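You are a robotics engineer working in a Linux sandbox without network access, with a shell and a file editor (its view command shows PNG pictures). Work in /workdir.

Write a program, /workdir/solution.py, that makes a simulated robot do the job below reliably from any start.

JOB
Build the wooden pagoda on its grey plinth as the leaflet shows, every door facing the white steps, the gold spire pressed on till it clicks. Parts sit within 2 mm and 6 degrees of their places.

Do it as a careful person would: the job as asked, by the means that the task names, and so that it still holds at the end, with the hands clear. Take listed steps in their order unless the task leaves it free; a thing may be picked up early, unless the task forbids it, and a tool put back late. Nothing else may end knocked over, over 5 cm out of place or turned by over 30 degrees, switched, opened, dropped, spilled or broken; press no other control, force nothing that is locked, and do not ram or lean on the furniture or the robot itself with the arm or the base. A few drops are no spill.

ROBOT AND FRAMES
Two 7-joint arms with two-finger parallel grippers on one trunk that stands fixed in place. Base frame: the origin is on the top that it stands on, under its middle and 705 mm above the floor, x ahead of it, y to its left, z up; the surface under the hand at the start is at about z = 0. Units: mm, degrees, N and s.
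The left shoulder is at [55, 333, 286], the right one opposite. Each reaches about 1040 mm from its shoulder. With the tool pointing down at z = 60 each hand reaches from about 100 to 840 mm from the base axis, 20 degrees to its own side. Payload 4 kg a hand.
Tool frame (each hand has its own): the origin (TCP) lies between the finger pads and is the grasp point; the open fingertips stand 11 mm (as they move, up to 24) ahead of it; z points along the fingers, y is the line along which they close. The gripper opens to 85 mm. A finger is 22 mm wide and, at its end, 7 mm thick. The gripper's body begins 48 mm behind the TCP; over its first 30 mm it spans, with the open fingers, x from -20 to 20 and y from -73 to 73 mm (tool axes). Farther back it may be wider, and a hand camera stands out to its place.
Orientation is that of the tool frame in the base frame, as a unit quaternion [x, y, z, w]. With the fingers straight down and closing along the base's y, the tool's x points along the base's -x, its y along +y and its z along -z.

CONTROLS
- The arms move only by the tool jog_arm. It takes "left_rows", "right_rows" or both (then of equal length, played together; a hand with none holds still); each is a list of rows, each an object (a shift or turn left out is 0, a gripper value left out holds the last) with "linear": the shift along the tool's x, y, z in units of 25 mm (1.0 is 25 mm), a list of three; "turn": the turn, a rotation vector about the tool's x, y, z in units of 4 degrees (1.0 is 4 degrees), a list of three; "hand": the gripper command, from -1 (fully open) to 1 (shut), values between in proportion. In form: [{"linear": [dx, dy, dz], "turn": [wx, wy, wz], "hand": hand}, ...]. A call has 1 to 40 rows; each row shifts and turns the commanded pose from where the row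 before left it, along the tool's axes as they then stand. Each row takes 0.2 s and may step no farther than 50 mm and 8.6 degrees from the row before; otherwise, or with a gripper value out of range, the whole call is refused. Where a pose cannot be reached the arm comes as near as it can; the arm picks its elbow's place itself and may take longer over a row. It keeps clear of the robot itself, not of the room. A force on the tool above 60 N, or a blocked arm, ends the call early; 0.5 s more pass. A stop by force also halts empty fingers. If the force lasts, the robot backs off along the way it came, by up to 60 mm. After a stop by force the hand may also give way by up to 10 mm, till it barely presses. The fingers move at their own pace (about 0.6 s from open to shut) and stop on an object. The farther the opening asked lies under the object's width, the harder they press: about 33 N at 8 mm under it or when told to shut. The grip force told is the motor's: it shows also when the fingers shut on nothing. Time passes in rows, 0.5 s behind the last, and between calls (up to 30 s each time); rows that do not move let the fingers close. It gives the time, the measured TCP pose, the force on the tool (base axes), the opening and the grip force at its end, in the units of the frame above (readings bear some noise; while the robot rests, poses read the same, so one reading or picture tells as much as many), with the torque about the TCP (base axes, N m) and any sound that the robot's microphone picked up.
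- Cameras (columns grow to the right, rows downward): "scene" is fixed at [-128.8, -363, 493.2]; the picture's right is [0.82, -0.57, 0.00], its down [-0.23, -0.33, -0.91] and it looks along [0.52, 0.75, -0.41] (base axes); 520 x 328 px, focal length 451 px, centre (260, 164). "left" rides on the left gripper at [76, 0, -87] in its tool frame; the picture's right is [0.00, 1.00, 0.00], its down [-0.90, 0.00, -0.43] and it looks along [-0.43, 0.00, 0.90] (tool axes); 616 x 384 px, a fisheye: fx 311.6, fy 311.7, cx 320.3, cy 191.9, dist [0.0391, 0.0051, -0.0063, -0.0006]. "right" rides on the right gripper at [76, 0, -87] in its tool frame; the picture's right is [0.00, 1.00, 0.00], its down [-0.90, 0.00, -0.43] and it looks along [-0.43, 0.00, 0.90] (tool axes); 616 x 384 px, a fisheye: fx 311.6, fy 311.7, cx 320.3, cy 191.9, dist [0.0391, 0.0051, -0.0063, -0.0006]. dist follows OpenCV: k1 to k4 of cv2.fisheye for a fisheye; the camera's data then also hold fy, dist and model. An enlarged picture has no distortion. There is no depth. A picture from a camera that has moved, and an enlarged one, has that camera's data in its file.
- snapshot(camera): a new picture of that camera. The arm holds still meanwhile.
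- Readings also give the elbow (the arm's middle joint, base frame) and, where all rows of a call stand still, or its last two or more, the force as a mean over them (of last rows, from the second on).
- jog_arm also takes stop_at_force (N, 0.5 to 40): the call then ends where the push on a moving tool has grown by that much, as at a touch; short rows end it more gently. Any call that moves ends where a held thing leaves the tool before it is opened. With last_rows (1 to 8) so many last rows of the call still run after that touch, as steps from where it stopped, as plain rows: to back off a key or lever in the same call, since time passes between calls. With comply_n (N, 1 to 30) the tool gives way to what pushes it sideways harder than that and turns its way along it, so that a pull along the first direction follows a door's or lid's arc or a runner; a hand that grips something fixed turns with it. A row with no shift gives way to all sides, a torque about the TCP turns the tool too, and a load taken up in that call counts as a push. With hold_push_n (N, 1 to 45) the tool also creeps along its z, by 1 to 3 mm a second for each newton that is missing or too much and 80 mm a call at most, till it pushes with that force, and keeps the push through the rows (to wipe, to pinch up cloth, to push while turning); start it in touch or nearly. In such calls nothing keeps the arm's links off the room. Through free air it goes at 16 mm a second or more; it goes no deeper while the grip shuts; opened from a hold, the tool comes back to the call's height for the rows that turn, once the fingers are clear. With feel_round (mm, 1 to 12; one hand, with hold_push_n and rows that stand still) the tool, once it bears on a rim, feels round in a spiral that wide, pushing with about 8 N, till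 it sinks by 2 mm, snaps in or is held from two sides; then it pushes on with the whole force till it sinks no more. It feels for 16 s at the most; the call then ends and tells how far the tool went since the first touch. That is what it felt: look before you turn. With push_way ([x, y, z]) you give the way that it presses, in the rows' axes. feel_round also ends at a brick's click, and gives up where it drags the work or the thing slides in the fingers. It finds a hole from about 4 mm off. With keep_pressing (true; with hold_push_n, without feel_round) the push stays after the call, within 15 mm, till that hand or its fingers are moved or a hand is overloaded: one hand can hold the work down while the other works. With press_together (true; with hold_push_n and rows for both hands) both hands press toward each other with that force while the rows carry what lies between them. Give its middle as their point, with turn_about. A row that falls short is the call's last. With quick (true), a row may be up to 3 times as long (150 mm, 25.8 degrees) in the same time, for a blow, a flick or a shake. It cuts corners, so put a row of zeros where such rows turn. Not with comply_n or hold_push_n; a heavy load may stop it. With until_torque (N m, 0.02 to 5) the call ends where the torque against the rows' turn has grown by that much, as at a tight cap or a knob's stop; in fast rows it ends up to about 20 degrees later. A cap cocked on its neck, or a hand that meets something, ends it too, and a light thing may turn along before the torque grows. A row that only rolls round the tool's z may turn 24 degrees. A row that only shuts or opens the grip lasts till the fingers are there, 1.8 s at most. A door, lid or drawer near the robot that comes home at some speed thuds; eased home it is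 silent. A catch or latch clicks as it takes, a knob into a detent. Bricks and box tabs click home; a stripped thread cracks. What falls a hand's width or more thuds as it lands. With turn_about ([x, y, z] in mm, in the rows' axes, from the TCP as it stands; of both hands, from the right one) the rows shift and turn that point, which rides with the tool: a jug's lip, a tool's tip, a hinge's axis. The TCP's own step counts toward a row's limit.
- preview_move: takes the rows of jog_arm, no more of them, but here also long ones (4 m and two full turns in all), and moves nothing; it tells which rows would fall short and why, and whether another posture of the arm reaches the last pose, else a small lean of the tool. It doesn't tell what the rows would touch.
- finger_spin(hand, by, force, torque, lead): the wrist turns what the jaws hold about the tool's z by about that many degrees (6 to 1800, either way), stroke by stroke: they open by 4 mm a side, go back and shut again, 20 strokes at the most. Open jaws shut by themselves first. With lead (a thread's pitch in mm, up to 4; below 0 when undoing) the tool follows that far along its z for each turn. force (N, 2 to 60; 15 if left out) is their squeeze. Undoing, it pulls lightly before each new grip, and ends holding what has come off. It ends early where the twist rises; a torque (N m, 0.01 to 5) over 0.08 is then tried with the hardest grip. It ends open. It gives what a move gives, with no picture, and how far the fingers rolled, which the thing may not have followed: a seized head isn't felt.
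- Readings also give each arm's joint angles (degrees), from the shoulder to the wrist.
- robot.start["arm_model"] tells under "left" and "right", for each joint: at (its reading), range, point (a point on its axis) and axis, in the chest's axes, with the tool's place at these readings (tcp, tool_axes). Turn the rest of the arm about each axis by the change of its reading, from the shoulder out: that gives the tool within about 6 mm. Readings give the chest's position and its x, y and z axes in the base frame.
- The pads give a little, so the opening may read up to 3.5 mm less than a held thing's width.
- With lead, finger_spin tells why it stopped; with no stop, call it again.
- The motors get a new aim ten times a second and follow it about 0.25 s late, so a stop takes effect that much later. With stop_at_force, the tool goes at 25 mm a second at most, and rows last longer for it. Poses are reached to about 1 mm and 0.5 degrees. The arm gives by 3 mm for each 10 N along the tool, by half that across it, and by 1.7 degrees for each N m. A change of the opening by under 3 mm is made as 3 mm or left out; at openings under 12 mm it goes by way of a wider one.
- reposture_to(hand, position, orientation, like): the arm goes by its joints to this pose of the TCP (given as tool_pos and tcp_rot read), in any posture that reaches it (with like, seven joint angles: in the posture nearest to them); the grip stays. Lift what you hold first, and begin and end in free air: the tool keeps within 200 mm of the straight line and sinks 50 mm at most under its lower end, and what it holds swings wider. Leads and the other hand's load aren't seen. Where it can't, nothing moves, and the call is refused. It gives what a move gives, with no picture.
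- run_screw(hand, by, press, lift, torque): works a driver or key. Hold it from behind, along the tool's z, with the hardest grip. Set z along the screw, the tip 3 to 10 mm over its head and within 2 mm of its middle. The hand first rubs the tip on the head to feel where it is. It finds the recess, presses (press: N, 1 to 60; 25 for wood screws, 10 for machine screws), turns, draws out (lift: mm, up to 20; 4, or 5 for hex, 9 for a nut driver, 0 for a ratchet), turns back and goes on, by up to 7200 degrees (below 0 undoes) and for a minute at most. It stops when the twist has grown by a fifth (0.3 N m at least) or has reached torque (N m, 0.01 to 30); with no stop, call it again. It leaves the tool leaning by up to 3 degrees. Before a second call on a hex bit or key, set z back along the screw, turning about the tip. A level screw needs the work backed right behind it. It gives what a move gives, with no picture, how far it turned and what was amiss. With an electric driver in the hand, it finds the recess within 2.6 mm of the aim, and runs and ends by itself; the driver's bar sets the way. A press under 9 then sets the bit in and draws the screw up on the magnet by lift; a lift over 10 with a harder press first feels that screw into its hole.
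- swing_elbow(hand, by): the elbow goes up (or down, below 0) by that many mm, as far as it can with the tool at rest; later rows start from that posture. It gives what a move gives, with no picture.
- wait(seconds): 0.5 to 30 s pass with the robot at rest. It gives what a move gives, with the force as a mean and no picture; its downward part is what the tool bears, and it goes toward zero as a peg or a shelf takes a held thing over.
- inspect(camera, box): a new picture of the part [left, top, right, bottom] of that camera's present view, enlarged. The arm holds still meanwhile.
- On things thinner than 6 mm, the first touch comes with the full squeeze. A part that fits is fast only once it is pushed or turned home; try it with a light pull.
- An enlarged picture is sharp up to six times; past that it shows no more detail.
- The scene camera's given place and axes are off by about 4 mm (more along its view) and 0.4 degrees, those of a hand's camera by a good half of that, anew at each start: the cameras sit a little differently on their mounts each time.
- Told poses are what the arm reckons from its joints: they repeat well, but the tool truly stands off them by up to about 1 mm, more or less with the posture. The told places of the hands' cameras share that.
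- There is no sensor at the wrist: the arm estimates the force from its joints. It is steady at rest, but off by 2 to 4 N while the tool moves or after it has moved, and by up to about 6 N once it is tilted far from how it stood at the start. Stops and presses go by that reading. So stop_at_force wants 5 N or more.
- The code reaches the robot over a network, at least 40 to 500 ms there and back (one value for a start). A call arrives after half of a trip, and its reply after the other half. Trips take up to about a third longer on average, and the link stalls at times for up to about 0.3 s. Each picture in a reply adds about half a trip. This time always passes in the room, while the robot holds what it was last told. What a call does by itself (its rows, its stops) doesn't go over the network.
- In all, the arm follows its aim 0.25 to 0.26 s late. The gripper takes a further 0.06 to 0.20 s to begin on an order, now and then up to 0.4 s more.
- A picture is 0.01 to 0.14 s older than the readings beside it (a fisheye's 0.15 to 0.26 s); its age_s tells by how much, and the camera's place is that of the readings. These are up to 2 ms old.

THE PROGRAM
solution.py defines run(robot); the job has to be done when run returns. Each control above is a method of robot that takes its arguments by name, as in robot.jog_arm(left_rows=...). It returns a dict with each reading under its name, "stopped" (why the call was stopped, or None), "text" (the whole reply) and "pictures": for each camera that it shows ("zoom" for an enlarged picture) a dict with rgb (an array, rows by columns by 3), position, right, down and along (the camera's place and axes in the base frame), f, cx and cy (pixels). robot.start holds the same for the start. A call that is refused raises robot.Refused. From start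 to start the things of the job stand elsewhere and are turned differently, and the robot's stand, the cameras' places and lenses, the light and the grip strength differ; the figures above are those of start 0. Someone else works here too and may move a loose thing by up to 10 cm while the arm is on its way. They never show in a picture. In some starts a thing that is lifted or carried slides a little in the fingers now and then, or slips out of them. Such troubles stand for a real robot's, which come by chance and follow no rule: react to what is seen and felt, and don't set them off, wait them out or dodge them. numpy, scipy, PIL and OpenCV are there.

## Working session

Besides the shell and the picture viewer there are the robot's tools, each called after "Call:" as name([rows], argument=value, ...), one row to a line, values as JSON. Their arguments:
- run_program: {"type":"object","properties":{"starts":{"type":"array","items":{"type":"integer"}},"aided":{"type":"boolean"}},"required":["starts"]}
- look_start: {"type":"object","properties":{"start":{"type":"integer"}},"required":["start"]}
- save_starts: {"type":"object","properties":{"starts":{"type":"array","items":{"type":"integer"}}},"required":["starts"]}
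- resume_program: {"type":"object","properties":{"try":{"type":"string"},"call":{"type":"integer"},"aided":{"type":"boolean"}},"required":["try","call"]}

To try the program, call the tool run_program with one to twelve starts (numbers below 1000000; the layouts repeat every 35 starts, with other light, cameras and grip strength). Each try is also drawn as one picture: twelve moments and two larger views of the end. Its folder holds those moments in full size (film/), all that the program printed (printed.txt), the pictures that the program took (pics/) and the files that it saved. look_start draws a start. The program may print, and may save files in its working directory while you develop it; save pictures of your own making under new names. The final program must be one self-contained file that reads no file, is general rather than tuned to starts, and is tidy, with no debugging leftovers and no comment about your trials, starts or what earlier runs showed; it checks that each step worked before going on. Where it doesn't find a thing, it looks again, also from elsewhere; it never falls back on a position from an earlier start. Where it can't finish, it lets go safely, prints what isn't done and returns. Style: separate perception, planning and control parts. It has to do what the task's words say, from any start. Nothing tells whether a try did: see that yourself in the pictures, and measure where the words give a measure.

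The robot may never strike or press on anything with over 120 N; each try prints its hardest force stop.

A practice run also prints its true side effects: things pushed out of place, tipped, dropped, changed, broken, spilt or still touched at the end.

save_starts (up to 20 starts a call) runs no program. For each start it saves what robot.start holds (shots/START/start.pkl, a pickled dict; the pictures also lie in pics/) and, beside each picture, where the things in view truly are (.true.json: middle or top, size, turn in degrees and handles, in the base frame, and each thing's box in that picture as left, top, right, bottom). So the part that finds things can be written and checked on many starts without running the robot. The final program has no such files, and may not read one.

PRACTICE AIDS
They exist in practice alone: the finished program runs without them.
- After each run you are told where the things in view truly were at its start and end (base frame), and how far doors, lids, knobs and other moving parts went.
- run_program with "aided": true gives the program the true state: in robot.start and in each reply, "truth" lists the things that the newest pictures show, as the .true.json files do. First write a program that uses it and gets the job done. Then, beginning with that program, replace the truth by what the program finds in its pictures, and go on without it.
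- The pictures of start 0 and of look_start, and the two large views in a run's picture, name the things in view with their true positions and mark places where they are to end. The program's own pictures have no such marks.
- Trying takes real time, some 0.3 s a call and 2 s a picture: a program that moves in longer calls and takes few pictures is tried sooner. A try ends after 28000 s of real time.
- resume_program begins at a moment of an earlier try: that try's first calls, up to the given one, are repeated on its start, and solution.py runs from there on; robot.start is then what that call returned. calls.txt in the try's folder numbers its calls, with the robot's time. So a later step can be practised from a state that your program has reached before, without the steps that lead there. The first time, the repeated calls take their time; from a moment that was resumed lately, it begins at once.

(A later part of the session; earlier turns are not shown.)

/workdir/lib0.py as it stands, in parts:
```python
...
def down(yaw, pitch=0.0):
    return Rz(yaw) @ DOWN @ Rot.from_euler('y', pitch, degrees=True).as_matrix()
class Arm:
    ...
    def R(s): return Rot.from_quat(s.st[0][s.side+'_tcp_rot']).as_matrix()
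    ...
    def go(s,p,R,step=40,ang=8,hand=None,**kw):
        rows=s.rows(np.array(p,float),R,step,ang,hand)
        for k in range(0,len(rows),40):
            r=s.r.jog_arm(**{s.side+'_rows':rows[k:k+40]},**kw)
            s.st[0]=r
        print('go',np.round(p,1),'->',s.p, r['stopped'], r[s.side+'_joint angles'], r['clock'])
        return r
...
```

```bash
cd /workdir; ls runs/004_start1 runs/004_start1/*/; head -c 3500 runs/004_start1/printed.txt; cat runs/004_start1/calls.txt | cut -c1-200
```

```text
runs/004_start1:
calls.txt
film
film.png
pics
printed.txt
solution.py

runs/004_start1/film/:
00_0s.png
01_6s.png
02_6s.png
03_11s.png
04_18s.png
05_18s.png
06_23s.png
07_23s.png
08_30s.png
09_36s.png
10_36s.png
11_36s.png

runs/004_start1/pics/:
000_left.json
000_left.png
000_right.json
000_right.png
000_scene.json
000_scene.png
003_right.json
003_right.png
004_zoom.json
004_zoom.png
005_zoom.json
005_zoom.png
006_zoom.json
006_zoom.png
010_zoom.json
010_zoom.png
013_zoom.json
013_zoom.png
015_zoom.json
015_zoom.png
018_zoom.json
018_zoom.png
020_zoom.json
020_zoom.png
023_zoom.json
023_zoom.png
025_zoom.json
025_zoom.png
027_zoom.json
027_zoom.png
030_zoom.json
030_zoom.png
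032_zoom.json
032_zoom.png
dict_keys(['stopped', 'text', 'clock', 'left_tool_pos', 'left_tcp_rot', 'left_ft_force', 'left_wrist_torque', 'left_gripper_width', 'left_gripper_force', 'left_joint angles', 'left_elbow', 'right_tool_pos', 'right_tcp_rot', 'right_ft_force', 'right_wrist_torque', 'right_gripper_width', 'right_gripper_force', 'right_joint angles', 'right_elbow', 'chest position', 'chest axes', 'head pan, tilt', 'truth', 'pictures', 'arm_model'])
go [ 400 -125  300] -> [ 400.  -125.7  300.1] None [10.4, -0.1, -36.4, 116.2, 30.0, 46.2, 115.6] 1.5
clock: 1.5
left_tool_pos: [483.3, 248.3, 272.7]
left_tcp_rot: [0.0, 1.0, 0.001, 0.0]
left_ft_force: [0.1, 0.1, 0.0]
left_wrist_torque: [-0.01, 0.01, 0.0]
left_gripper_width: 85.3
left_gripper_force: 0.1
left_joint angles: [-21.5, 25.7, -48.3, 89.3, 19.7, 74.0, 150.5]
left_elbow: [223.0, 402.2, 667.0]
right_tool_pos: [400.0, -125.7, 300.1]
right_tcp_rot: [-0.001, 0.966, 0.002, 0.26]
right_ft_force: [0.4, -1.8, 0.7]
right_wrist_torque: [0.38, -0.12, 0.17]
right_gripper_width: 85.3
right_gripper_force: 0.0
right_joint angles: [10.4, -0.1, -36.4, 116.2, 30.0, 46.2, 115.6]
right_elbow: [56.9, -337.1, 707.0]
right joints allow a turn about the tool's z of: [290.0, -60.0]
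chest position: [0.0, -0.1, 285.7]
chest axes: [[1.0, -0.0001, 0.0], [0.0001, 1.0, 0.0], [0.0, 0.0, 1.0]]
head pan, tilt: [0.0, 68.8]
dict_keys(['stopped', 'text', 'clock', 'left_tool_pos', 'left_tcp_rot', 'left_ft_force', 'left_wrist_torque', 'left_gripper_width', 'left_gripper_force', 'left_joint angles', 'left_elbow', 'right_tool_pos', 'right_tcp_rot', 'right_ft_force', 'right_wrist_torque', 'right_gripper_width', 'right_gripper_force', 'right_joint angles', 'right_elbow', "right joints allow a turn about the tool's z of", 'chest position', 'chest axes', 'head pan, tilt', 'truth', 'pictures']) dict_keys([])
go [ 400 -125  300] -> [ 400.  -124.7  300.6] None [4.7, 30.0, -33.5, 76.2, 4.1, 94.6, 142.9] 3.5
taken
dict_keys(['stopped', 'text', 'taken', 'truth', 'pictures']) dict_keys(['right'])
1.02 times; it has an f, cx and cy of its own
{'position': array([ 359.3, -124.9,  407.7]), 'right': array([-3.1e-03,  1.0e+00, -2.0e-04]), 'down': array([0.9958, 0.0031, 0.0912]), 'along': array([ 9.120e-02,  1.000e-04, -9.958e-01]), 'f': 319.0, 'cx': 308.4, 'cy': 307.7, 'age_s': 0.19, 'rgb': (616, 616, 3)}
2.27 times; it has an f, cx and cy of its own
{'position': array([ 359.2, -124.9,  407.6]), 'right': array([-3.e-03,  1.e+00, -5.e-04]), 'down': array([0.9958, 0.0031, 0.0912]), 'along': array([ 9.120e-02, -3.000e-04, -9.958e-01]), 'f': 707.8, 'cx': 308.8, 'cy': 493.1, 'age_s': 0.179, 'rgb': (616, 616, 3)}
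2.33 times; it has an f, cx and cy of its own
{'position': array([ 359.2, -124.9,  407.6]), 'right': array([-3.e-03,  1.e+00, -8.e-04]), 'down': array([0.9958, 0.0031, 0.0912]), 'along': array([ 9.120e-02, -5.000e-04, -9.958e-01]), 'f': 724.5, 'cx': 308.7, 'cy': 182.2, 'age_s': 0.179, 'rgb': (616, 616, 3)}
go [ 400 -250  300] -> [ 400.1 -249.1  299.1] None [-14.5, 8.8, -32.2, 100.0, 5.1, 72.5, 161.0] 6.0
go [213 199 110] -> [212.5 199.3 110.3] None [-1.8, 14.1, -49.1, 144.1, 23.0, 28.5, 113.1] 8.3
go [213 199 110] -> [213.1 198.1 110.4] None [-19.8, 35.9, -85.4, 143.7, 53.1, 46.8, 163.3] 11.4
go [304 313 110] -> [304.5 314.2 110. ] None [-47.3, 28.2, -66.6, 136.9, 42.8, 39.5, 127.9] 14.4
go [304 313 110] -> [307.8 317.6 115.8] stopped in row 10 (left hand): the arm was blocked (upper arm on something outside); the commanded pose is now the measured one [-51.61 1.5 s jog_arm
2 3.5 s jog_arm
3 3.5 s snapshot
4 3.6 s inspect
5 3.7 s inspect
6 3.8 s inspect
7 6.0 s jog_arm
8 8.3 s jog_arm
9 8.4 s inspect
10 11.4 s jog_arm
11 11.4 s inspect
12 14.4 s jog_arm
13 14.5 s inspect
14 17.8 s jog_arm
15 17.8 s inspect
16 20.2 s jog_arm
17 20.3 s inspect
18 23.3 s jog_arm
19 23.3 s inspect
20 25.7 s jog_arm
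21 25.8 s inspect
22 26.6 s jog_arm
23 26.6 s inspect
24 29.6 s jog_arm
25 29.7 s inspect
26 32.7 s jog_arm
27 32.7 s inspect
28 36.5 s jog_arm
```

View /workdir/runs/004_start1/film.png

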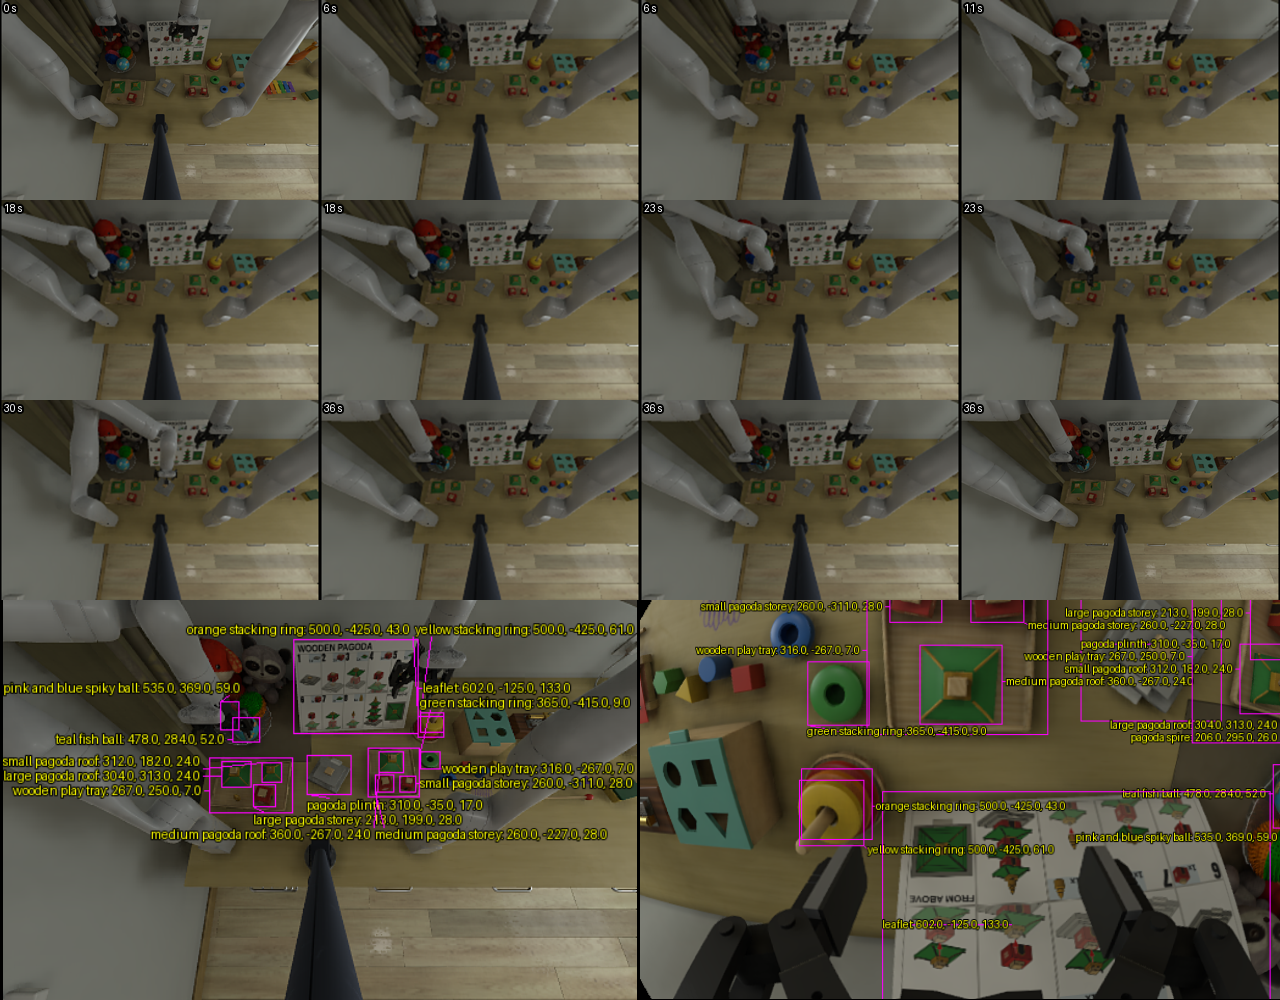

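```bash
cd /workdir; cat > m2.py <<'E'
import sys, cv2, numpy as np
out=sys.argv[1]; cols=int(sys.argv[2]); sc=float(sys.argv[3])
ims=[]
for f in sys.argv[4:]:
    im=cv2.imread(f); im=cv2.resize(im,None,fx=sc,fy=sc,interpolation=cv2.INTER_AREA if sc<1 else cv2.INTER_CUBIC)
    cv2.putText(im,f.split('/')[-1][:-4],(3,14),0,0.45,(0,255,255),1); ims.append(im)
h=max(i.shape[0] for i in ims); w=max(i.shape[1] for i in ims)
ims=[cv2.copyMakeBorder(i,0,h-i.shape[0],0,w-i.shape[1],0) for i in ims]
while len(ims)%cols: ims.append(np.zeros_like(ims[0]))
cv2.imwrite(out,np.vstack([np.hstack(ims[k:k+cols]) for k in range(0,len(ims),cols)]))
E
cd runs/004_start1/pics; python3 /workdir/m2.py /workdir/v/a.png 3 1 010_zoom.png 013_zoom.png 015_zoom.png 020_zoom.png 025_zoom.png 030_zoom.png
```

```text
(no output)
```

View /workdir/v/a.png

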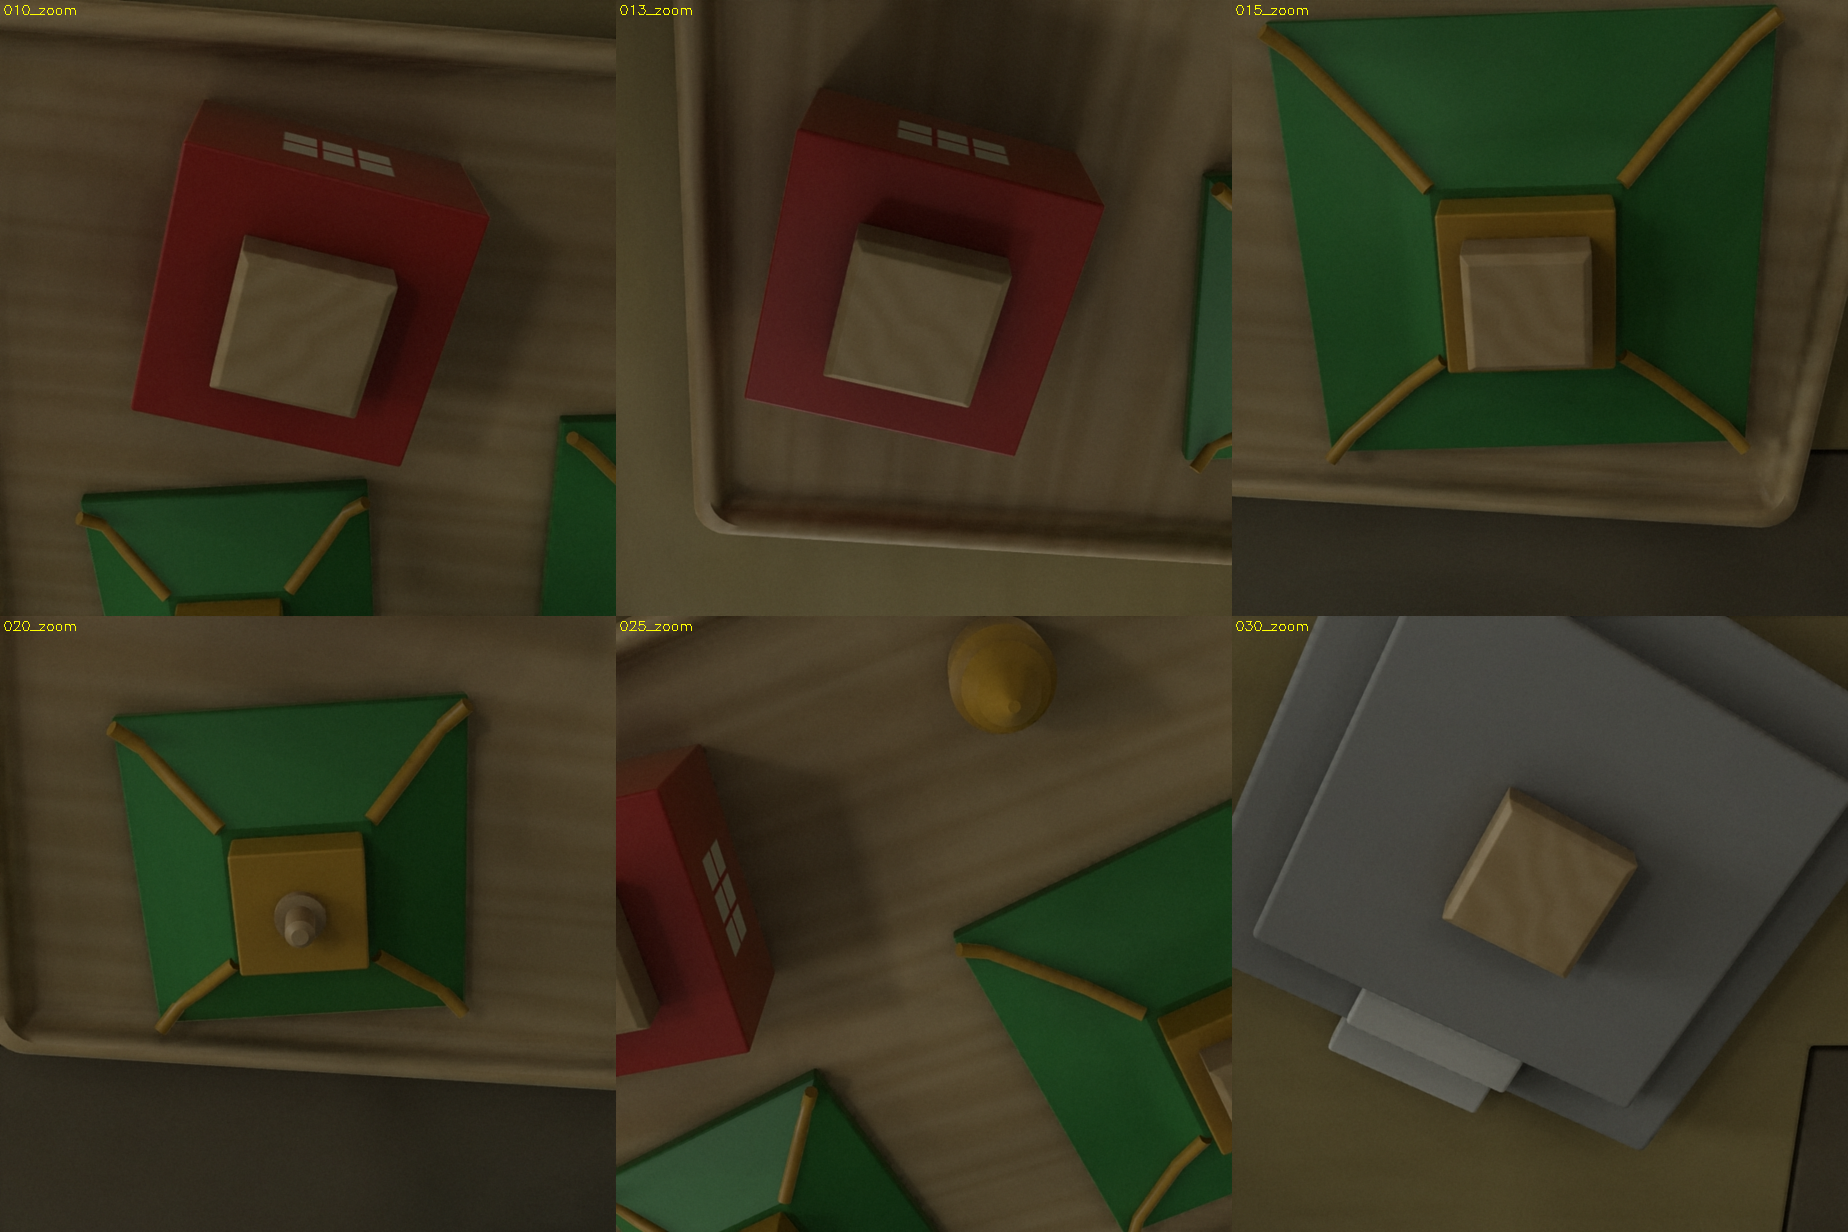

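```bash
cd /workdir; cat lib0.py > solution.py; cat >> solution.py <<'E'
def run(robot):
    st=[robot.start]
    L=Arm(robot,'left',st); R=Arm(robot,'right',st)
    r=L.go([400,300,300],down(0))
    r=R.go([400,-125,230],down(0,25))
    r=robot.snapshot(camera='right')
    r=R.go([380,-125,230],down(0,40))
    r=robot.snapshot(camera='right')
    for box in ([120,0,320,200],[300,0,500,200],[120,150,320,350],[300,150,500,350]):
        r=robot.inspect(camera='right',box=box)
    for box in ([230,20,350,120],[235,35,290,110],[285,35,345,110],[270,70,345,115]):
        r=robot.inspect(camera='scene',box=box)
E
```

```text
(no output)
```

Call:
run_program(starts=[1], aided=true)

```text
start 1: the program ran to its end; ended at 4 s after 13 calls; force stops 0; side effects: none; picture: runs/005_start1/film.png
truly, at the start (base frame, mm): pagoda plinth middle [310.0, -35.0, 17.0], turned 61.0 degrees; large pagoda storey middle [213.0, 199.0, 28.0], turned -14.0 degrees; large pagoda roof middle [304.0, 313.0, 24.0], turned -88.0 degrees; medium pagoda storey middle [260.0, -227.0, 28.0], turned -172.0 degrees; medium pagoda roof middle [360.0, -267.0, 24.0], turned -93.0 degrees; small pagoda storey middle [260.0, -311.0, 28.0], turned -104.0 degrees; small pagoda roof middle [312.0, 182.0, 24.0], turned -86.0 degrees; pagoda spire middle [206.0, 295.0, 26.0], turned -94.0 degrees; teal fish ball middle [478.0, 284.0, 52.0], turned -90.0 degrees; green and orange spiky ball middle [579.0, 269.0, 59.0], turned 11.0 degrees; pink and blue spiky ball middle [535.0, 369.0, 59.0], turned 13.0 degrees; leaflet middle [602.0, -125.0, 133.0], turned -87.0 degrees; clear scalloped dish middle [531.0, 308.0, 15.0], turned -90.0 degrees; grey plush raccoon middle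 [719.0, 226.0, 90.0]; red plush dog middle [717.0, 406.0, 103.0]; wooden play tray middle [267.0, 250.0, 7.0], turned -94.0 degrees
truly, at the end (base frame, mm): pagoda plinth middle [310.0, -35.0, 17.0], turned 61.0 degrees; large pagoda storey middle [213.0, 199.0, 28.0], turned -14.0 degrees; large pagoda roof middle [304.0, 313.0, 24.0], turned -88.0 degrees; medium pagoda storey middle [260.0, -227.0, 28.0], turned -172.0 degrees; medium pagoda roof middle [360.0, -267.0, 24.0], turned -93.0 degrees; small pagoda storey middle [260.0, -311.0, 28.0], turned -104.0 degrees; small pagoda roof middle [312.0, 182.0, 24.0], turned -86.0 degrees; pagoda spire middle [206.0, 295.0, 26.0], turned -94.0 degrees; leaflet middle [602.0, -125.0, 133.0], turned -87.0 degrees; teal fish ball middle [478.0, 284.0, 52.0], turned -90.0 degrees; wooden play tray middle [316.0, -267.0, 7.0], turned -90.0 degrees; pink and blue spiky ball middle [535.0, 369.0, 59.0], turned 13.0 degrees; green and orange spiky ball middle [579.0, 269.0, 59.0], turned 11.0 degrees; clear scalloped dish middle [531.0, 308.0, 15.0], turned -90.0 degrees; wooden play tray middle [267.0, 250.0, 7.0], turned -94.0 degrees; yellow stacking ring middle [500.0, -425.0, 61.0], turned -90.0 degrees
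go [400 300 300] -> [399.8 300.1 299.8] None [-40.1, 10.3, -52.5, 100.9, 8.7, 72.7, 165.4] 1.2
go [ 400 -125  230] -> [ 399.3 -125.6  230.1] None [3.4, 37.2, -34.9, 80.9, 5.8, 88.1, 142.8] 2.5
go [ 380 -125  230] -> [ 381.  -125.   230.3] None [3.4, 45.5, -34.9, 74.3, 1.3, 99.4, 142.7] 3.6
```

```bash
cd /workdir/runs/005_start1/pics; ls *.png; python3 /workdir/m2.py /workdir/v/a.png 2 1.3 $(ls *zoom.png | tail -4)
```

```text
000_left.png
000_right.png
000_scene.png
003_right.png
005_right.png
006_zoom.png
007_zoom.png
008_zoom.png
009_zoom.png
010_zoom.png
011_zoom.png
012_zoom.png
013_zoom.png
```

View /workdir/v/a.png

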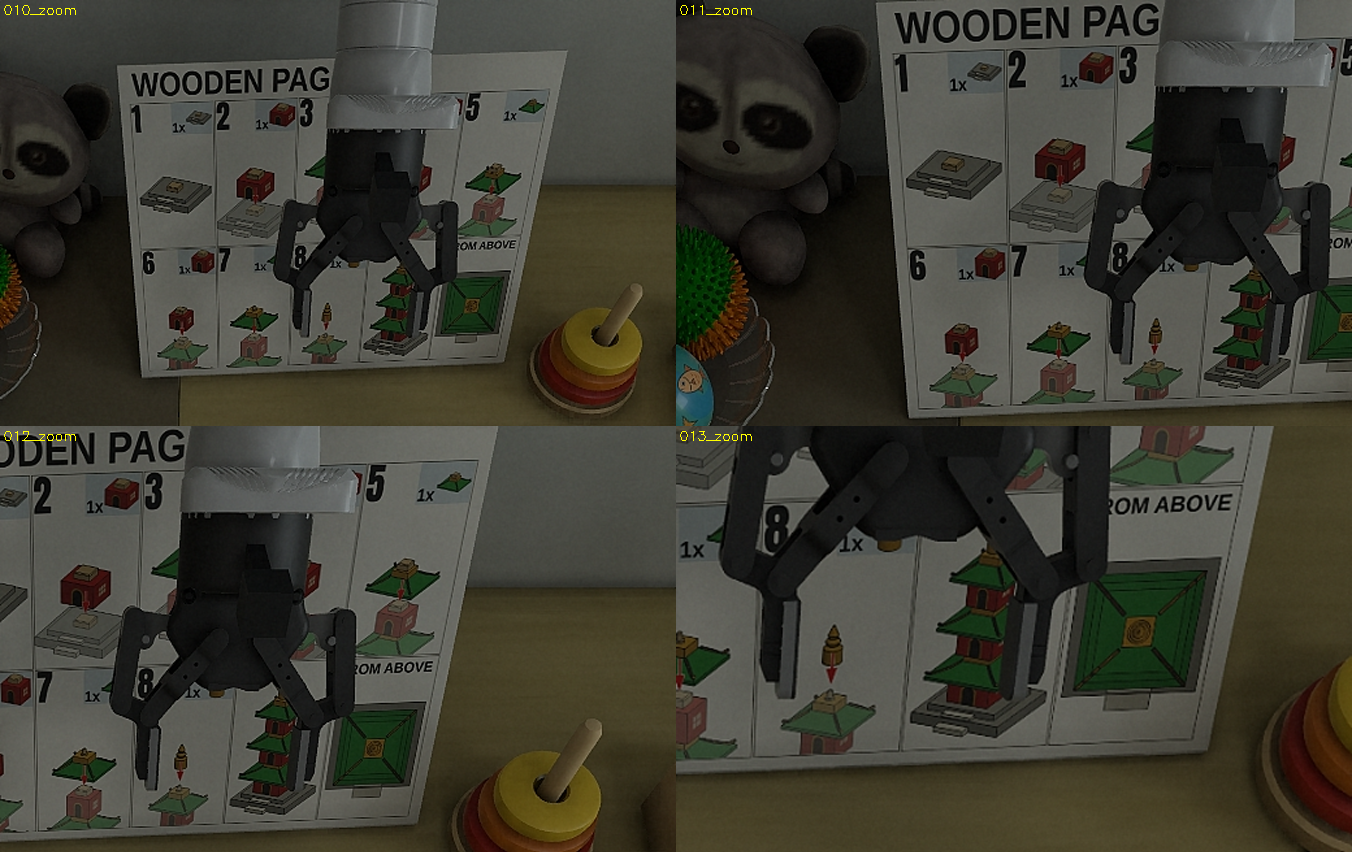

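```bash
cd /workdir; cat > k0.py <<'E'
import pickle, numpy as np
from scipy.spatial.transform import Rotation as Rot
np.set_printoptions(precision=3,suppress=True,linewidth=150)
for i in (0,1,24):
  s=pickle.load(open(f'shots/{i}/start.pkl','rb'))
  for side in ('left','right'):
    m=s['arm_model'][side]
    P=np.array(m['point']);A=np.array(m['axis']);t=np.array(m['tcp']);T=np.array(m['tool_axes']).T
    for j in range(7):
        R=Rot.from_rotvec(A[j]/np.linalg.norm(A[j])*np.radians(-m['at'][j])).as_matrix()
        for k in range(j+1,7):
            P[k]=P[j]+R@(P[k]-P[j]);A[k]=R@A[k]
        t=P[j]+R@(t-P[j]);T=R@T
    if i==0 or side=='left': print(i,side);print(np.hstack([P,A]));print(t);print(T); print(m['range'])
import json
seen={}
for i in range(35):
    s=pickle.load(open(f'shots/{i}/start.pkl','rb'))
    for c in ('scene','right','left'):
        for t in json.load(open(f'shots/{i}/pics/000_{c}.true.json'))['things']:
            seen.setdefault(t['name'],{})[i]=t
    print(i,s['left_joint angles'],s['right_joint angles'])
for n,d in seen.items():
    i=list(d)[0]; print(n,len(d),i,{k:v for k,v in d[i].items() if k not in('box','name')})
E
python3 k0.py
```

```text
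0 left
[[  60.     330.    -128.3      0.       0.      -1.   ]
 [  60.041  335.385    0.       0.       1.       0.   ]
 [  60.005  341.758  210.388    0.       0.       1.   ]
 [  60.019  335.338  420.817    0.       1.       0.   ]
 [  60.031  328.96   629.268    0.      -0.       1.   ]
 [  60.099  328.853  735.129    0.       1.       0.   ]
 [  60.09   328.631  902.529    0.      -0.       1.   ]]
[  60.13   328.584 1044.629]
[[-1. -0.  0.]
 [ 0. -1. -0.]
 [ 0. -0.  1.]]
[[-175.0, 175.0], [-126.0, 126.0], [-175.0, 175.0], [2.0, 145.0], [-175.0, 175.0], [-117.0, 117.0], [-175.0, 175.0]]
0 right
[[  60.    -330.    -128.3      0.       0.       1.   ]
 [  59.97  -335.376    0.      -0.       1.       0.   ]
 [  59.957 -341.769  210.359    0.       0.      -1.   ]
 [  60.013 -335.429  420.808    0.       1.       0.   ]
 [  59.986 -329.006  629.191   -0.       0.      -1.   ]
 [  60.009 -328.839  735.178   -0.       1.       0.   ]
 [  60.072 -328.68   902.578   -0.       0.      -1.   ]]
[  60.101 -328.73  1044.678]
[[-1. -0.  0.]
 [ 0. -1. -0.]
 [ 0. -0.  1.]]
[[-175.0, 175.0], [-126.0, 126.0], [-175.0, 175.0], [2.0, 145.0], [-175.0, 175.0], [-117.0, 117.0], [-175.0, 175.0]]
1 left
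[[  60.     330.    -128.3      0.       0.      -1.   ]
 [  59.974  335.385    0.      -0.       1.       0.   ]
 [  59.957  341.701  210.429   -0.      -0.       1.   ]
 [  59.963  335.348  420.81    -0.       1.      -0.   ]
 [  59.921  329.027  629.161   -0.       0.       1.   ]
 [  59.882  328.81   735.125    0.       1.       0.   ]
 [  59.864  328.656  902.625   -0.       0.       1.   ]]
[  59.873  328.659 1044.625]
[[-1.  0. -0.]
 [-0. -1.  0.]
 [-0.  0.  1.]]
[[-175.0, 175.0], [-126.0, 126.0], [-175.0, 175.0], [2.0, 145.0], [-175.0, 175.0], [-117.0, 117.0], [-175.0, 175.0]]
24 left
[[  60.     330.    -128.3      0.       0.      -1.   ]
 [  59.974  335.349   -0.      -0.       1.       0.   ]
 [  59.981  341.784  210.461   -0.      -0.       1.   ]
 [  59.971  335.36   420.772   -0.       1.      -0.   ]
 [  59.897  328.997  629.152   -0.       0.       1.   ]
 [  59.917  328.784  735.096   -0.       1.      -0.   ]
 [  59.844  328.605  902.597   -0.       0.       1.   ]]
[  59.774  328.64  1044.597]
[[-1.  0. -0.]
 [-0. -1.  0.]
 [-0.  0.  1.]]
[[-175.0, 175.0], [-126.0, 126.0], [-175.0, 175.0], [2.0, 145.0], [-175.0, 175.0], [-117.0, 117.0], [-175.0, 175.0]]
0 [-59.1, 24.7, 20.0, 82.6, -8.6, 74.3, -100.3] [43.8, 21.5, -3.5, 82.8, 1.4, 75.8, 132.6]
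1 [-21.5, 25.6, -48.3, 89.3, 19.7, 73.9, 150.5] [5.1, 22.1, -34.8, 83.7, 12.6, 78.3, 139.5]
2 [-84.4, 5.0, 6.1, 96.0, -0.5, 78.9, -89.4] [48.4, 37.6, 4.1, 57.2, -2.5, 85.2, 135.1]
3 [-56.2, 26.3, 24.3, 86.1, -11.2, 70.0, -97.9] [49.5, 24.3, 0.6, 76.5, -0.2, 79.1, 131.0]
4 [-61.2, 25.6, 16.8, 85.9, -7.6, 69.6, -100.9] [48.7, 37.7, 4.6, 54.3, -2.9, 88.1, 135.0]
5 [-52.8, 25.4, 29.8, 81.7, -12.7, 76.2, -96.8] [46.6, 21.7, 0.0, 81.2, 0.0, 77.1, 133.4]
6 [-29.1, 24.4, -57.9, 82.9, 20.7, 84.1, 151.3] [-8.7, 20.1, -45.3, 91.6, 14.7, 74.4, 141.2]
7 [-3.9, 17.1, -35.2, 94.5, 10.3, 71.7, 146.7] [-7.5, 18.5, -44.1, 85.9, 13.0, 80.8, 142.8]
8 [-11.3, 16.7, -42.9, 94.8, 11.8, 73.1, 146.2] [4.8, 23.1, -35.5, 85.7, 13.6, 75.7, 138.4]
9 [-9.0, 13.4, 25.5, 87.8, -5.8, 80.1, -145.1] [49.5, 23.0, 1.5, 71.8, -0.6, 85.3, 131.9]
10 [25.0, 11.7, -16.8, 85.8, 3.4, 83.1, 138.2] [-43.5, 31.8, -81.8, 85.0, 31.5, 90.0, 143.0]
11 [-37.1, 35.5, -65.3, 83.9, 32.3, 81.0, 150.9] [6.6, 22.1, -34.1, 80.3, 12.3, 81.3, 139.3]
12 [-6.6, 11.3, -31.3, 94.3, 6.0, 76.0, 154.2] [-19.7, 19.8, -57.0, 91.2, 16.9, 78.2, 140.8]
13 [-13.3, 26.0, -38.9, 89.8, 17.0, 70.2, 151.4] [-4.7, 20.4, -40.3, 93.5, 13.9, 71.1, 141.5]
14 [-48.9, 5.1, 25.9, 94.0, -2.2, 81.5, -105.0] [48.0, 23.8, -0.2, 80.6, 0.0, 75.6, 131.8]
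15 [-76.3, 23.2, 20.5, 79.1, -8.1, 79.2, -83.2] [51.0, 26.4, -0.4, 71.2, 0.1, 82.2, 128.7]
16 [-51.4, 25.1, 32.3, 80.2, -13.4, 78.4, -96.0] [46.3, 37.6, -0.6, 54.7, 0.3, 87.5, 133.2]
17 [-38.3, 26.4, -67.8, 88.0, 24.6, 82.0, 149.2] [-1.6, 20.4, -41.0, 82.6, 13.4, 81.9, 140.5]
18 [-79.1, 23.6, 15.9, 81.5, -6.5, 75.9, -84.7] [49.7, 23.4, 1.5, 73.8, -0.6, 82.7, 131.7]
19 [-8.6, 21.2, -26.1, 92.8, 9.8, 68.4, 160.5] [-11.8, 32.5, -48.1, 84.0, 24.5, 74.4, 141.5]
20 [-56.3, 24.1, 24.6, 79.6, -10.0, 78.4, -99.0] [51.0, 27.7, 0.3, 79.9, -0.1, 72.4, 129.4]
21 [-55.3, 25.5, 25.5, 83.1, -11.0, 74.0, -98.2] [46.8, 20.2, 0.9, 75.3, -0.4, 84.4, 134.1]
22 [-10.2, 28.5, 31.6, 81.6, -15.0, 74.1, -137.2] [48.7, 37.9, 4.3, 57.1, -2.6, 85.0, 134.9]
23 [-17.6, 22.2, -39.9, 88.7, 14.6, 74.4, 155.9] [0.0, 19.4, -36.4, 87.3, 11.8, 77.0, 142.5]
24 [-20.5, 7.0, 19.0, 90.5, -2.3, 82.9, -140.5] [47.8, 21.3, 0.9, 71.4, -0.3, 87.3, 133.1]
25 [-20.9, 23.7, -47.0, 85.4, 17.4, 78.6, 152.8] [-2.4, 21.4, -40.0, 91.0, 14.2, 72.8, 140.0]
26 [-13.3, 29.4, -44.0, 88.0, 21.1, 71.1, 146.2] [-19.3, 19.3, -57.0, 88.2, 16.2, 81.2, 141.1]
27 [-40.8, 41.6, -77.2, 92.2, 41.1, 79.8, 138.9] [-4.8, 19.1, -39.6, 92.3, 12.7, 73.2, 143.1]
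28 [-47.5, 5.1, 27.5, 94.2, -2.4, 81.3, -104.7] [47.1, 20.6, 0.9, 76.3, -0.4, 83.1, 133.9]
29 [-52.7, 6.1, 21.5, 99.2, -2.4, 75.1, -105.3] [52.5, 24.5, 4.2, 67.5, -1.8, 87.9, 131.4]
30 [-78.6, 24.7, 16.6, 85.2, -7.3, 71.0, -84.0] [49.7, 25.9, 0.0, 79.6, 0.0, 74.4, 130.3]
31 [-0.9, 16.2, -33.5, 86.4, 9.0, 80.1, 146.9] [-25.9, 30.8, -60.7, 87.5, 27.2, 77.7, 142.9]
32 [8.4, 16.7, -23.7, 84.7, 6.7, 80.1, 147.6] [-29.8, 22.4, -71.2, 89.8, 21.3, 83.1, 137.3]
33 [-73.1, 24.4, 24.4, 79.7, -10.0, 78.2, -82.3] [46.8, 20.2, 1.0, 77.0, -0.4, 82.7, 134.2]
34 [-78.6, 23.4, 16.6, 78.5, -6.6, 79.0, -84.8] [48.5, 26.3, -1.4, 82.3, 0.7, 71.4, 130.1]
pagoda plinth 35 0 {'centre': [318.0, 366.0, 17.0], 'size': [120.0, 129.0, 34.0], 'yaw': -15.0, 'tilt': 0, 'foot_top_z': [0.0, 34.0]}
large pagoda storey 35 0 {'centre': [179.0, 549.0, 28.0], 'size': [56.0, 56.0, 44.0], 'yaw': 2.0, 'tilt': 0, 'foot_top_z': [6.0, 50.0]}
large pagoda roof 35 0 {'centre': [235.0, 683.0, 24.0], 'size': [100.0, 100.0, 36.0], 'yaw': -72.0, 'tilt': 0, 'foot_top_z': [6.0, 42.0]}
medium pagoda storey 35 0 {'centre': [182.0, 201.0, 28.0], 'size': [48.0, 48.0, 44.0], 'yaw': -166.0, 'tilt': 0, 'foot_top_z': [6.0, 50.0]}
medium pagoda roof 35 0 {'centre': [286.0, 172.0, 24.0], 'size': [86.0, 86.0, 36.0], 'yaw': -87.0, 'tilt': 0, 'foot_top_z': [6.0, 42.0]}
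small pagoda storey 35 0 {'centre': [191.0, 118.0, 28.0], 'size': [40.0, 40.0, 44.0], 'yaw': -98.0, 'tilt': 0, 'foot_top_z': [6.0, 50.0]}
small pagoda roof 35 0 {'centre': [279.0, 560.0, 24.0], 'size': [72.0, 72.0, 36.0], 'yaw': -70.0, 'tilt': 0, 'foot_top_z': [6.0, 42.0]}
pagoda spire 35 0 {'centre': [146.0, 639.0, 26.0], 'size': [20.0, 20.0, 40.0], 'yaw': -78.0, 'tilt': 0, 'foot_top_z': [6.0, 46.0]}
yellow stacking ring 25 0 {'centre': [450.0, -25.0, 61.0], 'size': [84.0, 84.0, 18.0], 'yaw': -90.0, 'tilt': 0, 'foot_top_z': [52.0, 70.0]}
orange stacking ring 22 0 {'centre': [450.0, -25.0, 43.0], 'size': [96.0, 96.0, 18.0], 'yaw': -90.0, 'tilt': 0, 'foot_top_z': [34.0, 52.0]}
red stacking ring 16 0 {'centre': [450.0, -25.0, 25.0], 'size': [108.0, 108.0, 18.0], 'yaw': -90.0, 'tilt': 0, 'foot_top_z': [16.0, 34.0]}
ring stacker 16 0 {'centre': [450.0, -25.0, 72.0], 'size': [120.0, 120.0, 143.0], 'yaw': -90.0, 'tilt': 0, 'foot_top_z': [0.0, 143.0]}
green stacking ring 19 0 {'centre': [315.0, -15.0, 9.0], 'size': [72.0, 72.0, 18.0], 'yaw': -90.0, 'tilt': 0, 'foot_top_z': [0.0, 18.0]}
shape sorter lid 17 0 {'centre': [413.0, -215.0, 89.0], 'moves': 'turns', 'axis': [0.0, 1.0, 0.0], 'pivot': [492.0, -215.0, 86.0], 'now': -0.0, 'shut_open': [0.0, 115.0]}
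wooden play tray 21 0 {'centre': [217.0, 613.0, 7.0], 'size': [270.0, 200.0, 14.0], 'yaw': -78.0, 'tilt': 0, 'foot_top_z': [0.0, 14.0]}
blue stacking ring 10 0 {'centre': [235.0, -70.0, 9.0], 'size': [60.0, 60.0, 18.0], 'yaw': -90.0, 'tilt': 0, 'foot_top_z': [0.0, 18.0]}
teal fish ball 18 1 {'centre': [478.0, 284.0, 52.0], 'size': [95.0, 95.0, 95.0], 'yaw': -90.0, 'tilt': 0, 'foot_top_z': [4.0, 99.0]}
green and orange spiky ball 17 1 {'centre': [579.0, 269.0, 59.0], 'size': [109.0, 109.0, 109.0], 'yaw': 11.0, 'tilt': 20, 'foot_top_z': [-15.0, 132.0]}
pink and blue spiky ball 16 1 {'centre': [535.0, 369.0, 59.0], 'size': [109.0, 109.0, 109.0], 'yaw': 13.0, 'tilt': 83, 'foot_top_z': [-4.0, 121.0]}
leaflet 18 1 {'centre': [602.0, -125.0, 133.0], 'size': [420.0, 193.0, 265.0], 'yaw': -87.0, 'tilt': 0, 'foot_top_z': [0.0, 265.0]}
clear scalloped dish 15 1 {'centre': [531.0, 308.0, 15.0], 'size': [226.0, 226.0, 30.0], 'yaw': -90.0, 'tilt': 0, 'foot_top_z': [0.0, 30.0]}
grey plush raccoon 13 1 {'centre': [719.0, 226.0, 90.0], 'corners': [[781.0, 265.0, 128.0], [662.0, 309.0, 31.0], [637.0, 189.0, 29.0], [743.0, 113.0, 167.0]], 'top_z': 207.0}
red plush dog 7 1 {'centre': [717.0, 406.0, 103.0], 'corners': [[790.0, 435.0, 137.0], [707.0, 521.0, 126.0], [648.0, 360.0, 20.0], [696.0, 298.0, 138.0]], 'top_z': 213.0}
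shape sorter box 7 2 {'centre': [415.0, -65.0, 43.0], 'size': [150.0, 150.0, 85.0], 'yaw': -90.0, 'tilt': 0, 'foot_top_z': [0.0, 85.0]}
red cube block 12 2 {'centre': [280.0, 10.0, 16.0], 'size': [32.0, 32.0, 32.0], 'yaw': -90.0, 'tilt': 0, 'foot_top_z': [0.0, 32.0]}
blue cylinder block 3 21 {'centre': [308.0, -93.0, 19.0], 'size': [34.0, 34.0, 38.0], 'yaw': -73.0, 'tilt': 0, 'foot_top_z': [0.0, 38.0]}
```

```bash
cd /workdir; mkdir -p src; cat > src/a_geometry.py <<'E'
import itertools
from dataclasses import dataclass, field

import cv2
import numpy as np
from scipy.optimize import least_squares
from scipy.spatial.transform import Rotation

# ======================================================================
# Geometry
# ======================================================================
UP = np.array([0.0, 0.0, 1.0])
POINTING_DOWN = np.diag([-1.0, 1.0, -1.0])


def unit(v):
    v = np.asarray(v, float)
    return v / np.maximum(np.linalg.norm(v, axis=-1, keepdims=True), 1e-12)


def wrap(degrees, period=360.0):
    return (degrees + period / 2) % period - period / 2


def spin(axis, degrees):
    """Rotation matrices about one axis, for one angle or an array of them."""
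    x, y, z = axis
    cross = np.array([[0, -z, y], [z, 0, -x], [-y, x, 0]], float)
    a = np.radians(degrees)[..., None, None]
    return np.eye(3) + np.sin(a) * cross + (1 - np.cos(a)) * (cross @ cross)


def pose(position=(0, 0, 0), rotation=np.eye(3)):
    T = np.eye(4)
    T[:3, :3], T[:3, 3] = rotation, position
    return T


def upright(position, yaw=0.0):
    return pose(position, spin(UP, yaw))


def inverse(T):
    return pose(-T[:3, :3].T @ T[:3, 3], T[:3, :3].T)


def apply(T, points):
    return np.asarray(points, float) @ T[:3, :3].T + T[:3, 3]


def shifted(T, shift):
    return pose(T[:3, 3] + shift, T[:3, :3])


def yaw_of(T):
    return np.degrees(np.arctan2(T[1, 0] - T[0, 1], T[0, 0] + T[1, 1]))


def tilt_of(T):
    return np.degrees(np.arccos(np.clip(T[2, 2], -1, 1)))


def turn_between(A, B):
    """Rotation vector in degrees that takes frame A to frame B, in A's axes."""
    return np.degrees(Rotation.from_matrix(A[:3, :3].T @ B[:3, :3]).as_rotvec())


def turned(degrees):
    return Rotation.from_rotvec(np.radians(degrees)).as_matrix()


def tool_axes(yaw, pitch=0.0):
    """Fingers down, turned about the vertical, then leant about the closing line."""
    return spin(UP, yaw) @ POINTING_DOWN @ spin((0, 1, 0), pitch)
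E
cat > src/d_kinematics.py <<'E'


class Kinematics:
    """One arm's chain of joints; the upper arm's roll selects the posture."""

    def __init__(self, model, chest):
        self.points = apply(chest, model["point"])
        self.axes = unit(np.array(model["axis"]) @ chest[:3, :3].T)
        self.tool = chest @ pose(model["tcp"], Rotation.from_matrix(np.array(model["tool_axes"]).T).as_matrix())
        self.low, self.high = np.array(model["range"], float).T
        for j, angle in enumerate(model["at"]):
            R = spin(self.axes[j], -angle)
            undo = pose(self.points[j] - R @ self.points[j], R)
            self.points[j + 1:] = apply(undo, self.points[j + 1:])
            self.axes[j + 1:] = self.axes[j + 1:] @ R.T
            self.tool = undo @ self.tool
        self.shoulder = self._foot(0, self.points[1])
        self.wrist = self._foot(4, self.points[5])

    def _foot(self, j, point):
        return self.points[j] + self.axes[j] * ((point - self.points[j]) @ self.axes[j])

    def forward(self, q):
        """Joint points (n, 7, 3) and tool poses (n, 4, 4) for joint angles (n, 7)."""
        q = np.atleast_2d(q)
        T = np.tile(np.eye(4), (len(q), 1, 1))
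        points = np.empty((len(q), 7, 3))
        for j in range(7):
            points[:, j] = T[:, :3, :3] @ self.points[j] + T[:, :3, 3]
            step = np.tile(np.eye(4), (len(q), 1, 1))
            step[:, :3, :3] = spin(self.axes[j], q[:, j])
            step[:, :3, 3] = self.points[j] - step[:, :3, :3] @ self.points[j]
            T = T @ step
        return points, T @ self.tool

    @staticmethod
    def _angle(axis, a, b):
        a, b = (v - (v @ axis)[..., None] * axis for v in (a, b))
        return np.degrees(np.arctan2(np.cross(a, b) @ axis, (a * b).sum(-1)))

    def _angle_pair(self, j, a, b, side):
        """Angles of the square joints j and j + 1 that carry vector a to vector b."""
        first, second = self.axes[j], self.axes[j + 1]
        u, v = b @ first, a @ second
        w = side * np.sqrt((b * b).sum(-1) - u * u - v * v)
        between = u[..., None] * first + v[..., None] * second + w[..., None] * np.cross(first, second)
        return self._angle(first, between, b), self._angle(second, a, between)

    def solve(self, tools, roll=0.0):
        """Elbow-up joint angles (n, 7) for tool poses (n, 4, 4); NaN out of reach."""
        tools = np.asarray(tools).reshape(-1, 4, 4)
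        A, P = self.axes, self.points
        q = np.zeros((len(tools), 7))
        q[:, 2] = roll
        reach = tools[:, :3, :3] @ apply(inverse(self.tool), self.wrist) + tools[:, :3, 3] - self.shoulder
        upper = spin(A[2], -q[:, 2]) @ (self.shoulder - P[2]) + P[2] - P[3]
        fore = self.wrist - P[3]
        with np.errstate(invalid="ignore"):
            aside = (upper - fore) @ A[3]
            a, b = (np.sqrt((v * v).sum(-1) - (v @ A[3]) ** 2) for v in (upper, fore))
            inner = np.arccos((a * a + b * b + aside ** 2 - (reach ** 2).sum(-1)) / (2 * a * b))
            q[:, 3] = wrap(self._angle(A[3], fore, upper) - np.degrees(inner))
            bent = spin(A[3], q[:, 3]) @ fore + P[3] - P[2]
            rolled = (spin(A[2], q[:, 2]) @ bent[..., None])[..., 0] + P[2] - self.shoulder
            q[:, 0], q[:, 1] = self._angle_pair(0, rolled, reach, -np.sign(np.cross(A[0], A[1])[0]) * -1)
            arm = spin(A[0], q[:, 0]) @ spin(A[1], q[:, 1]) @ spin(A[2], q[:, 2]) @ spin(A[3], q[:, 3])
            rest = arm.transpose(0, 2, 1) @ tools[:, :3, :3] @ self.tool[:3, :3].T
            side = np.sign(np.cross(A[4], A[5])[0] * A[6][2])
            q[:, 4], q[:, 5] = self._angle_pair(4, np.tile(A[6], (len(q), 1)), rest @ A[6], side)
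            last = (spin(A[4], q[:, 4]) @ spin(A[5], q[:, 5])).transpose(0, 2, 1) @ rest
            q[:, 6] = self._angle(A[6], A[5], last @ A[5])
        return q

    def slack(self, q):
        """Degrees left to the nearest joint limit; negative out of reach."""
        return np.nan_to_num(np.minimum(q - self.low, self.high - q).min(-1), nan=-99.0)
E
sed -i 's/-np.sign(np.cross(A\[0\], A\[1\])\[0\]) \* -1/np.sign(np.cross(A[0], A[1])[0])/' src/d_kinematics.py
cat > tk.py <<'E'
import pickle
exec(open('src/a_geometry.py').read()+open('src/d_kinematics.py').read())
np.set_printoptions(precision=2,suppress=True,linewidth=150)
for i in (0,1,24,10):
  s=pickle.load(open(f'shots/{i}/start.pkl','rb'))
  for side in ('left','right'):
    K=Kinematics(s['arm_model'][side],pose(s['chest position'],np.array(s['chest axes']).T))
    q=np.array(s[side+'_joint angles']); P,T=K.forward(q)
    print(q,T[0,:3,3],s[side+'_tool_pos']); print(K.solve(T,q[2]), K.solve(T,0))
E
python3 tk.py; python3 -c "
import json;print(open('shots/6/pics/000_scene.json').read())"
```

```text
[ -59.1   24.7   20.    82.6   -8.6   74.3 -100.3] [207.05 781.17 271.11] [206.8, 780.9, 271.2]
[[ -59.04   24.67   20.     82.66   -8.59   74.27 -100.35]] [[ -72.12   24.29    0.     82.11   -0.07   73.7  -107.92]]
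[ 43.8  21.5  -3.5  82.8   1.4  75.8 132.6] [376.12   0.93 290.67] [376.1, 1.1, 290.4]
[[ 43.88  21.52  -3.5   82.78   1.4   75.8  132.52]] [[ 46.26  21.39   0.    82.88   0.08  75.79 133.72]]
[-21.5  25.6 -48.3  89.3  19.7  73.9 150.5] [483.35 247.73 272.97] [483.4, 248.4, 272.9]
[[-21.41  25.59 -48.3   89.31  19.69  73.9  150.41]] [[ 10.95  18.52   0.    90.47   0.07  70.93 169.02]]
[  5.1  22.1 -34.8  83.7  12.6  78.3 139.5] [ 443.79 -117.96  304.25] [444.4, -117.4, 304.8]
[[  5.2   22.11 -34.8   83.68  12.61  78.31 139.4 ]] [[ 28.82  18.47   0.    84.58  -0.04  77.11 151.2 ]]
[ -20.5    7.    19.    90.5   -2.3   82.9 -140.5] [352.36 547.72 354.45] [352.3, 548.1, 354.5]
[[ -20.38    6.98   19.     90.53   -2.29   82.89 -140.62]] [[ -36.79    7.18    0.     90.01   -0.01   82.83 -143.36]]
[ 47.8  21.3   0.9  71.4  -0.3  87.3 133.1] [376.31  13.59 353.36] [375.9, 14.0, 353.1]
[[ 47.86  21.32   0.9   71.36  -0.3   87.31 133.04]] [[ 47.28  21.35   0.    71.34   0.03  87.31 132.76]]
[ 25.   11.7 -16.8  85.8   3.4  83.1 138.2] [365.57  86.79 350.99] [366.0, 86.7, 351.2]
[[ 25.12  11.71 -16.8   85.8    3.4   83.09 138.08]] [[ 38.44  10.84   0.    86.26   0.02  83.   141.65]]
[-43.5  31.8 -81.8  85.   31.5  90.  143. ] [ 457.3  -294.03  340.52] [457.3, -293.4, 340.3]
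[[-43.42  31.78 -81.8   85.01  31.48  89.99 142.92]] [[  5.17  12.13   0.    86.54   0.08  81.34 174.73]]
{"position": [56.2, -786.7, 320.4], "right": [0.9052, -0.425, 0.0], "down": [-0.1003, -0.2137, -0.9717], "along": [0.413, 0.8796, -0.2361], "f": 429.6, "cx": 260.0, "cy": 164.0, "age_s": 0.116}
```

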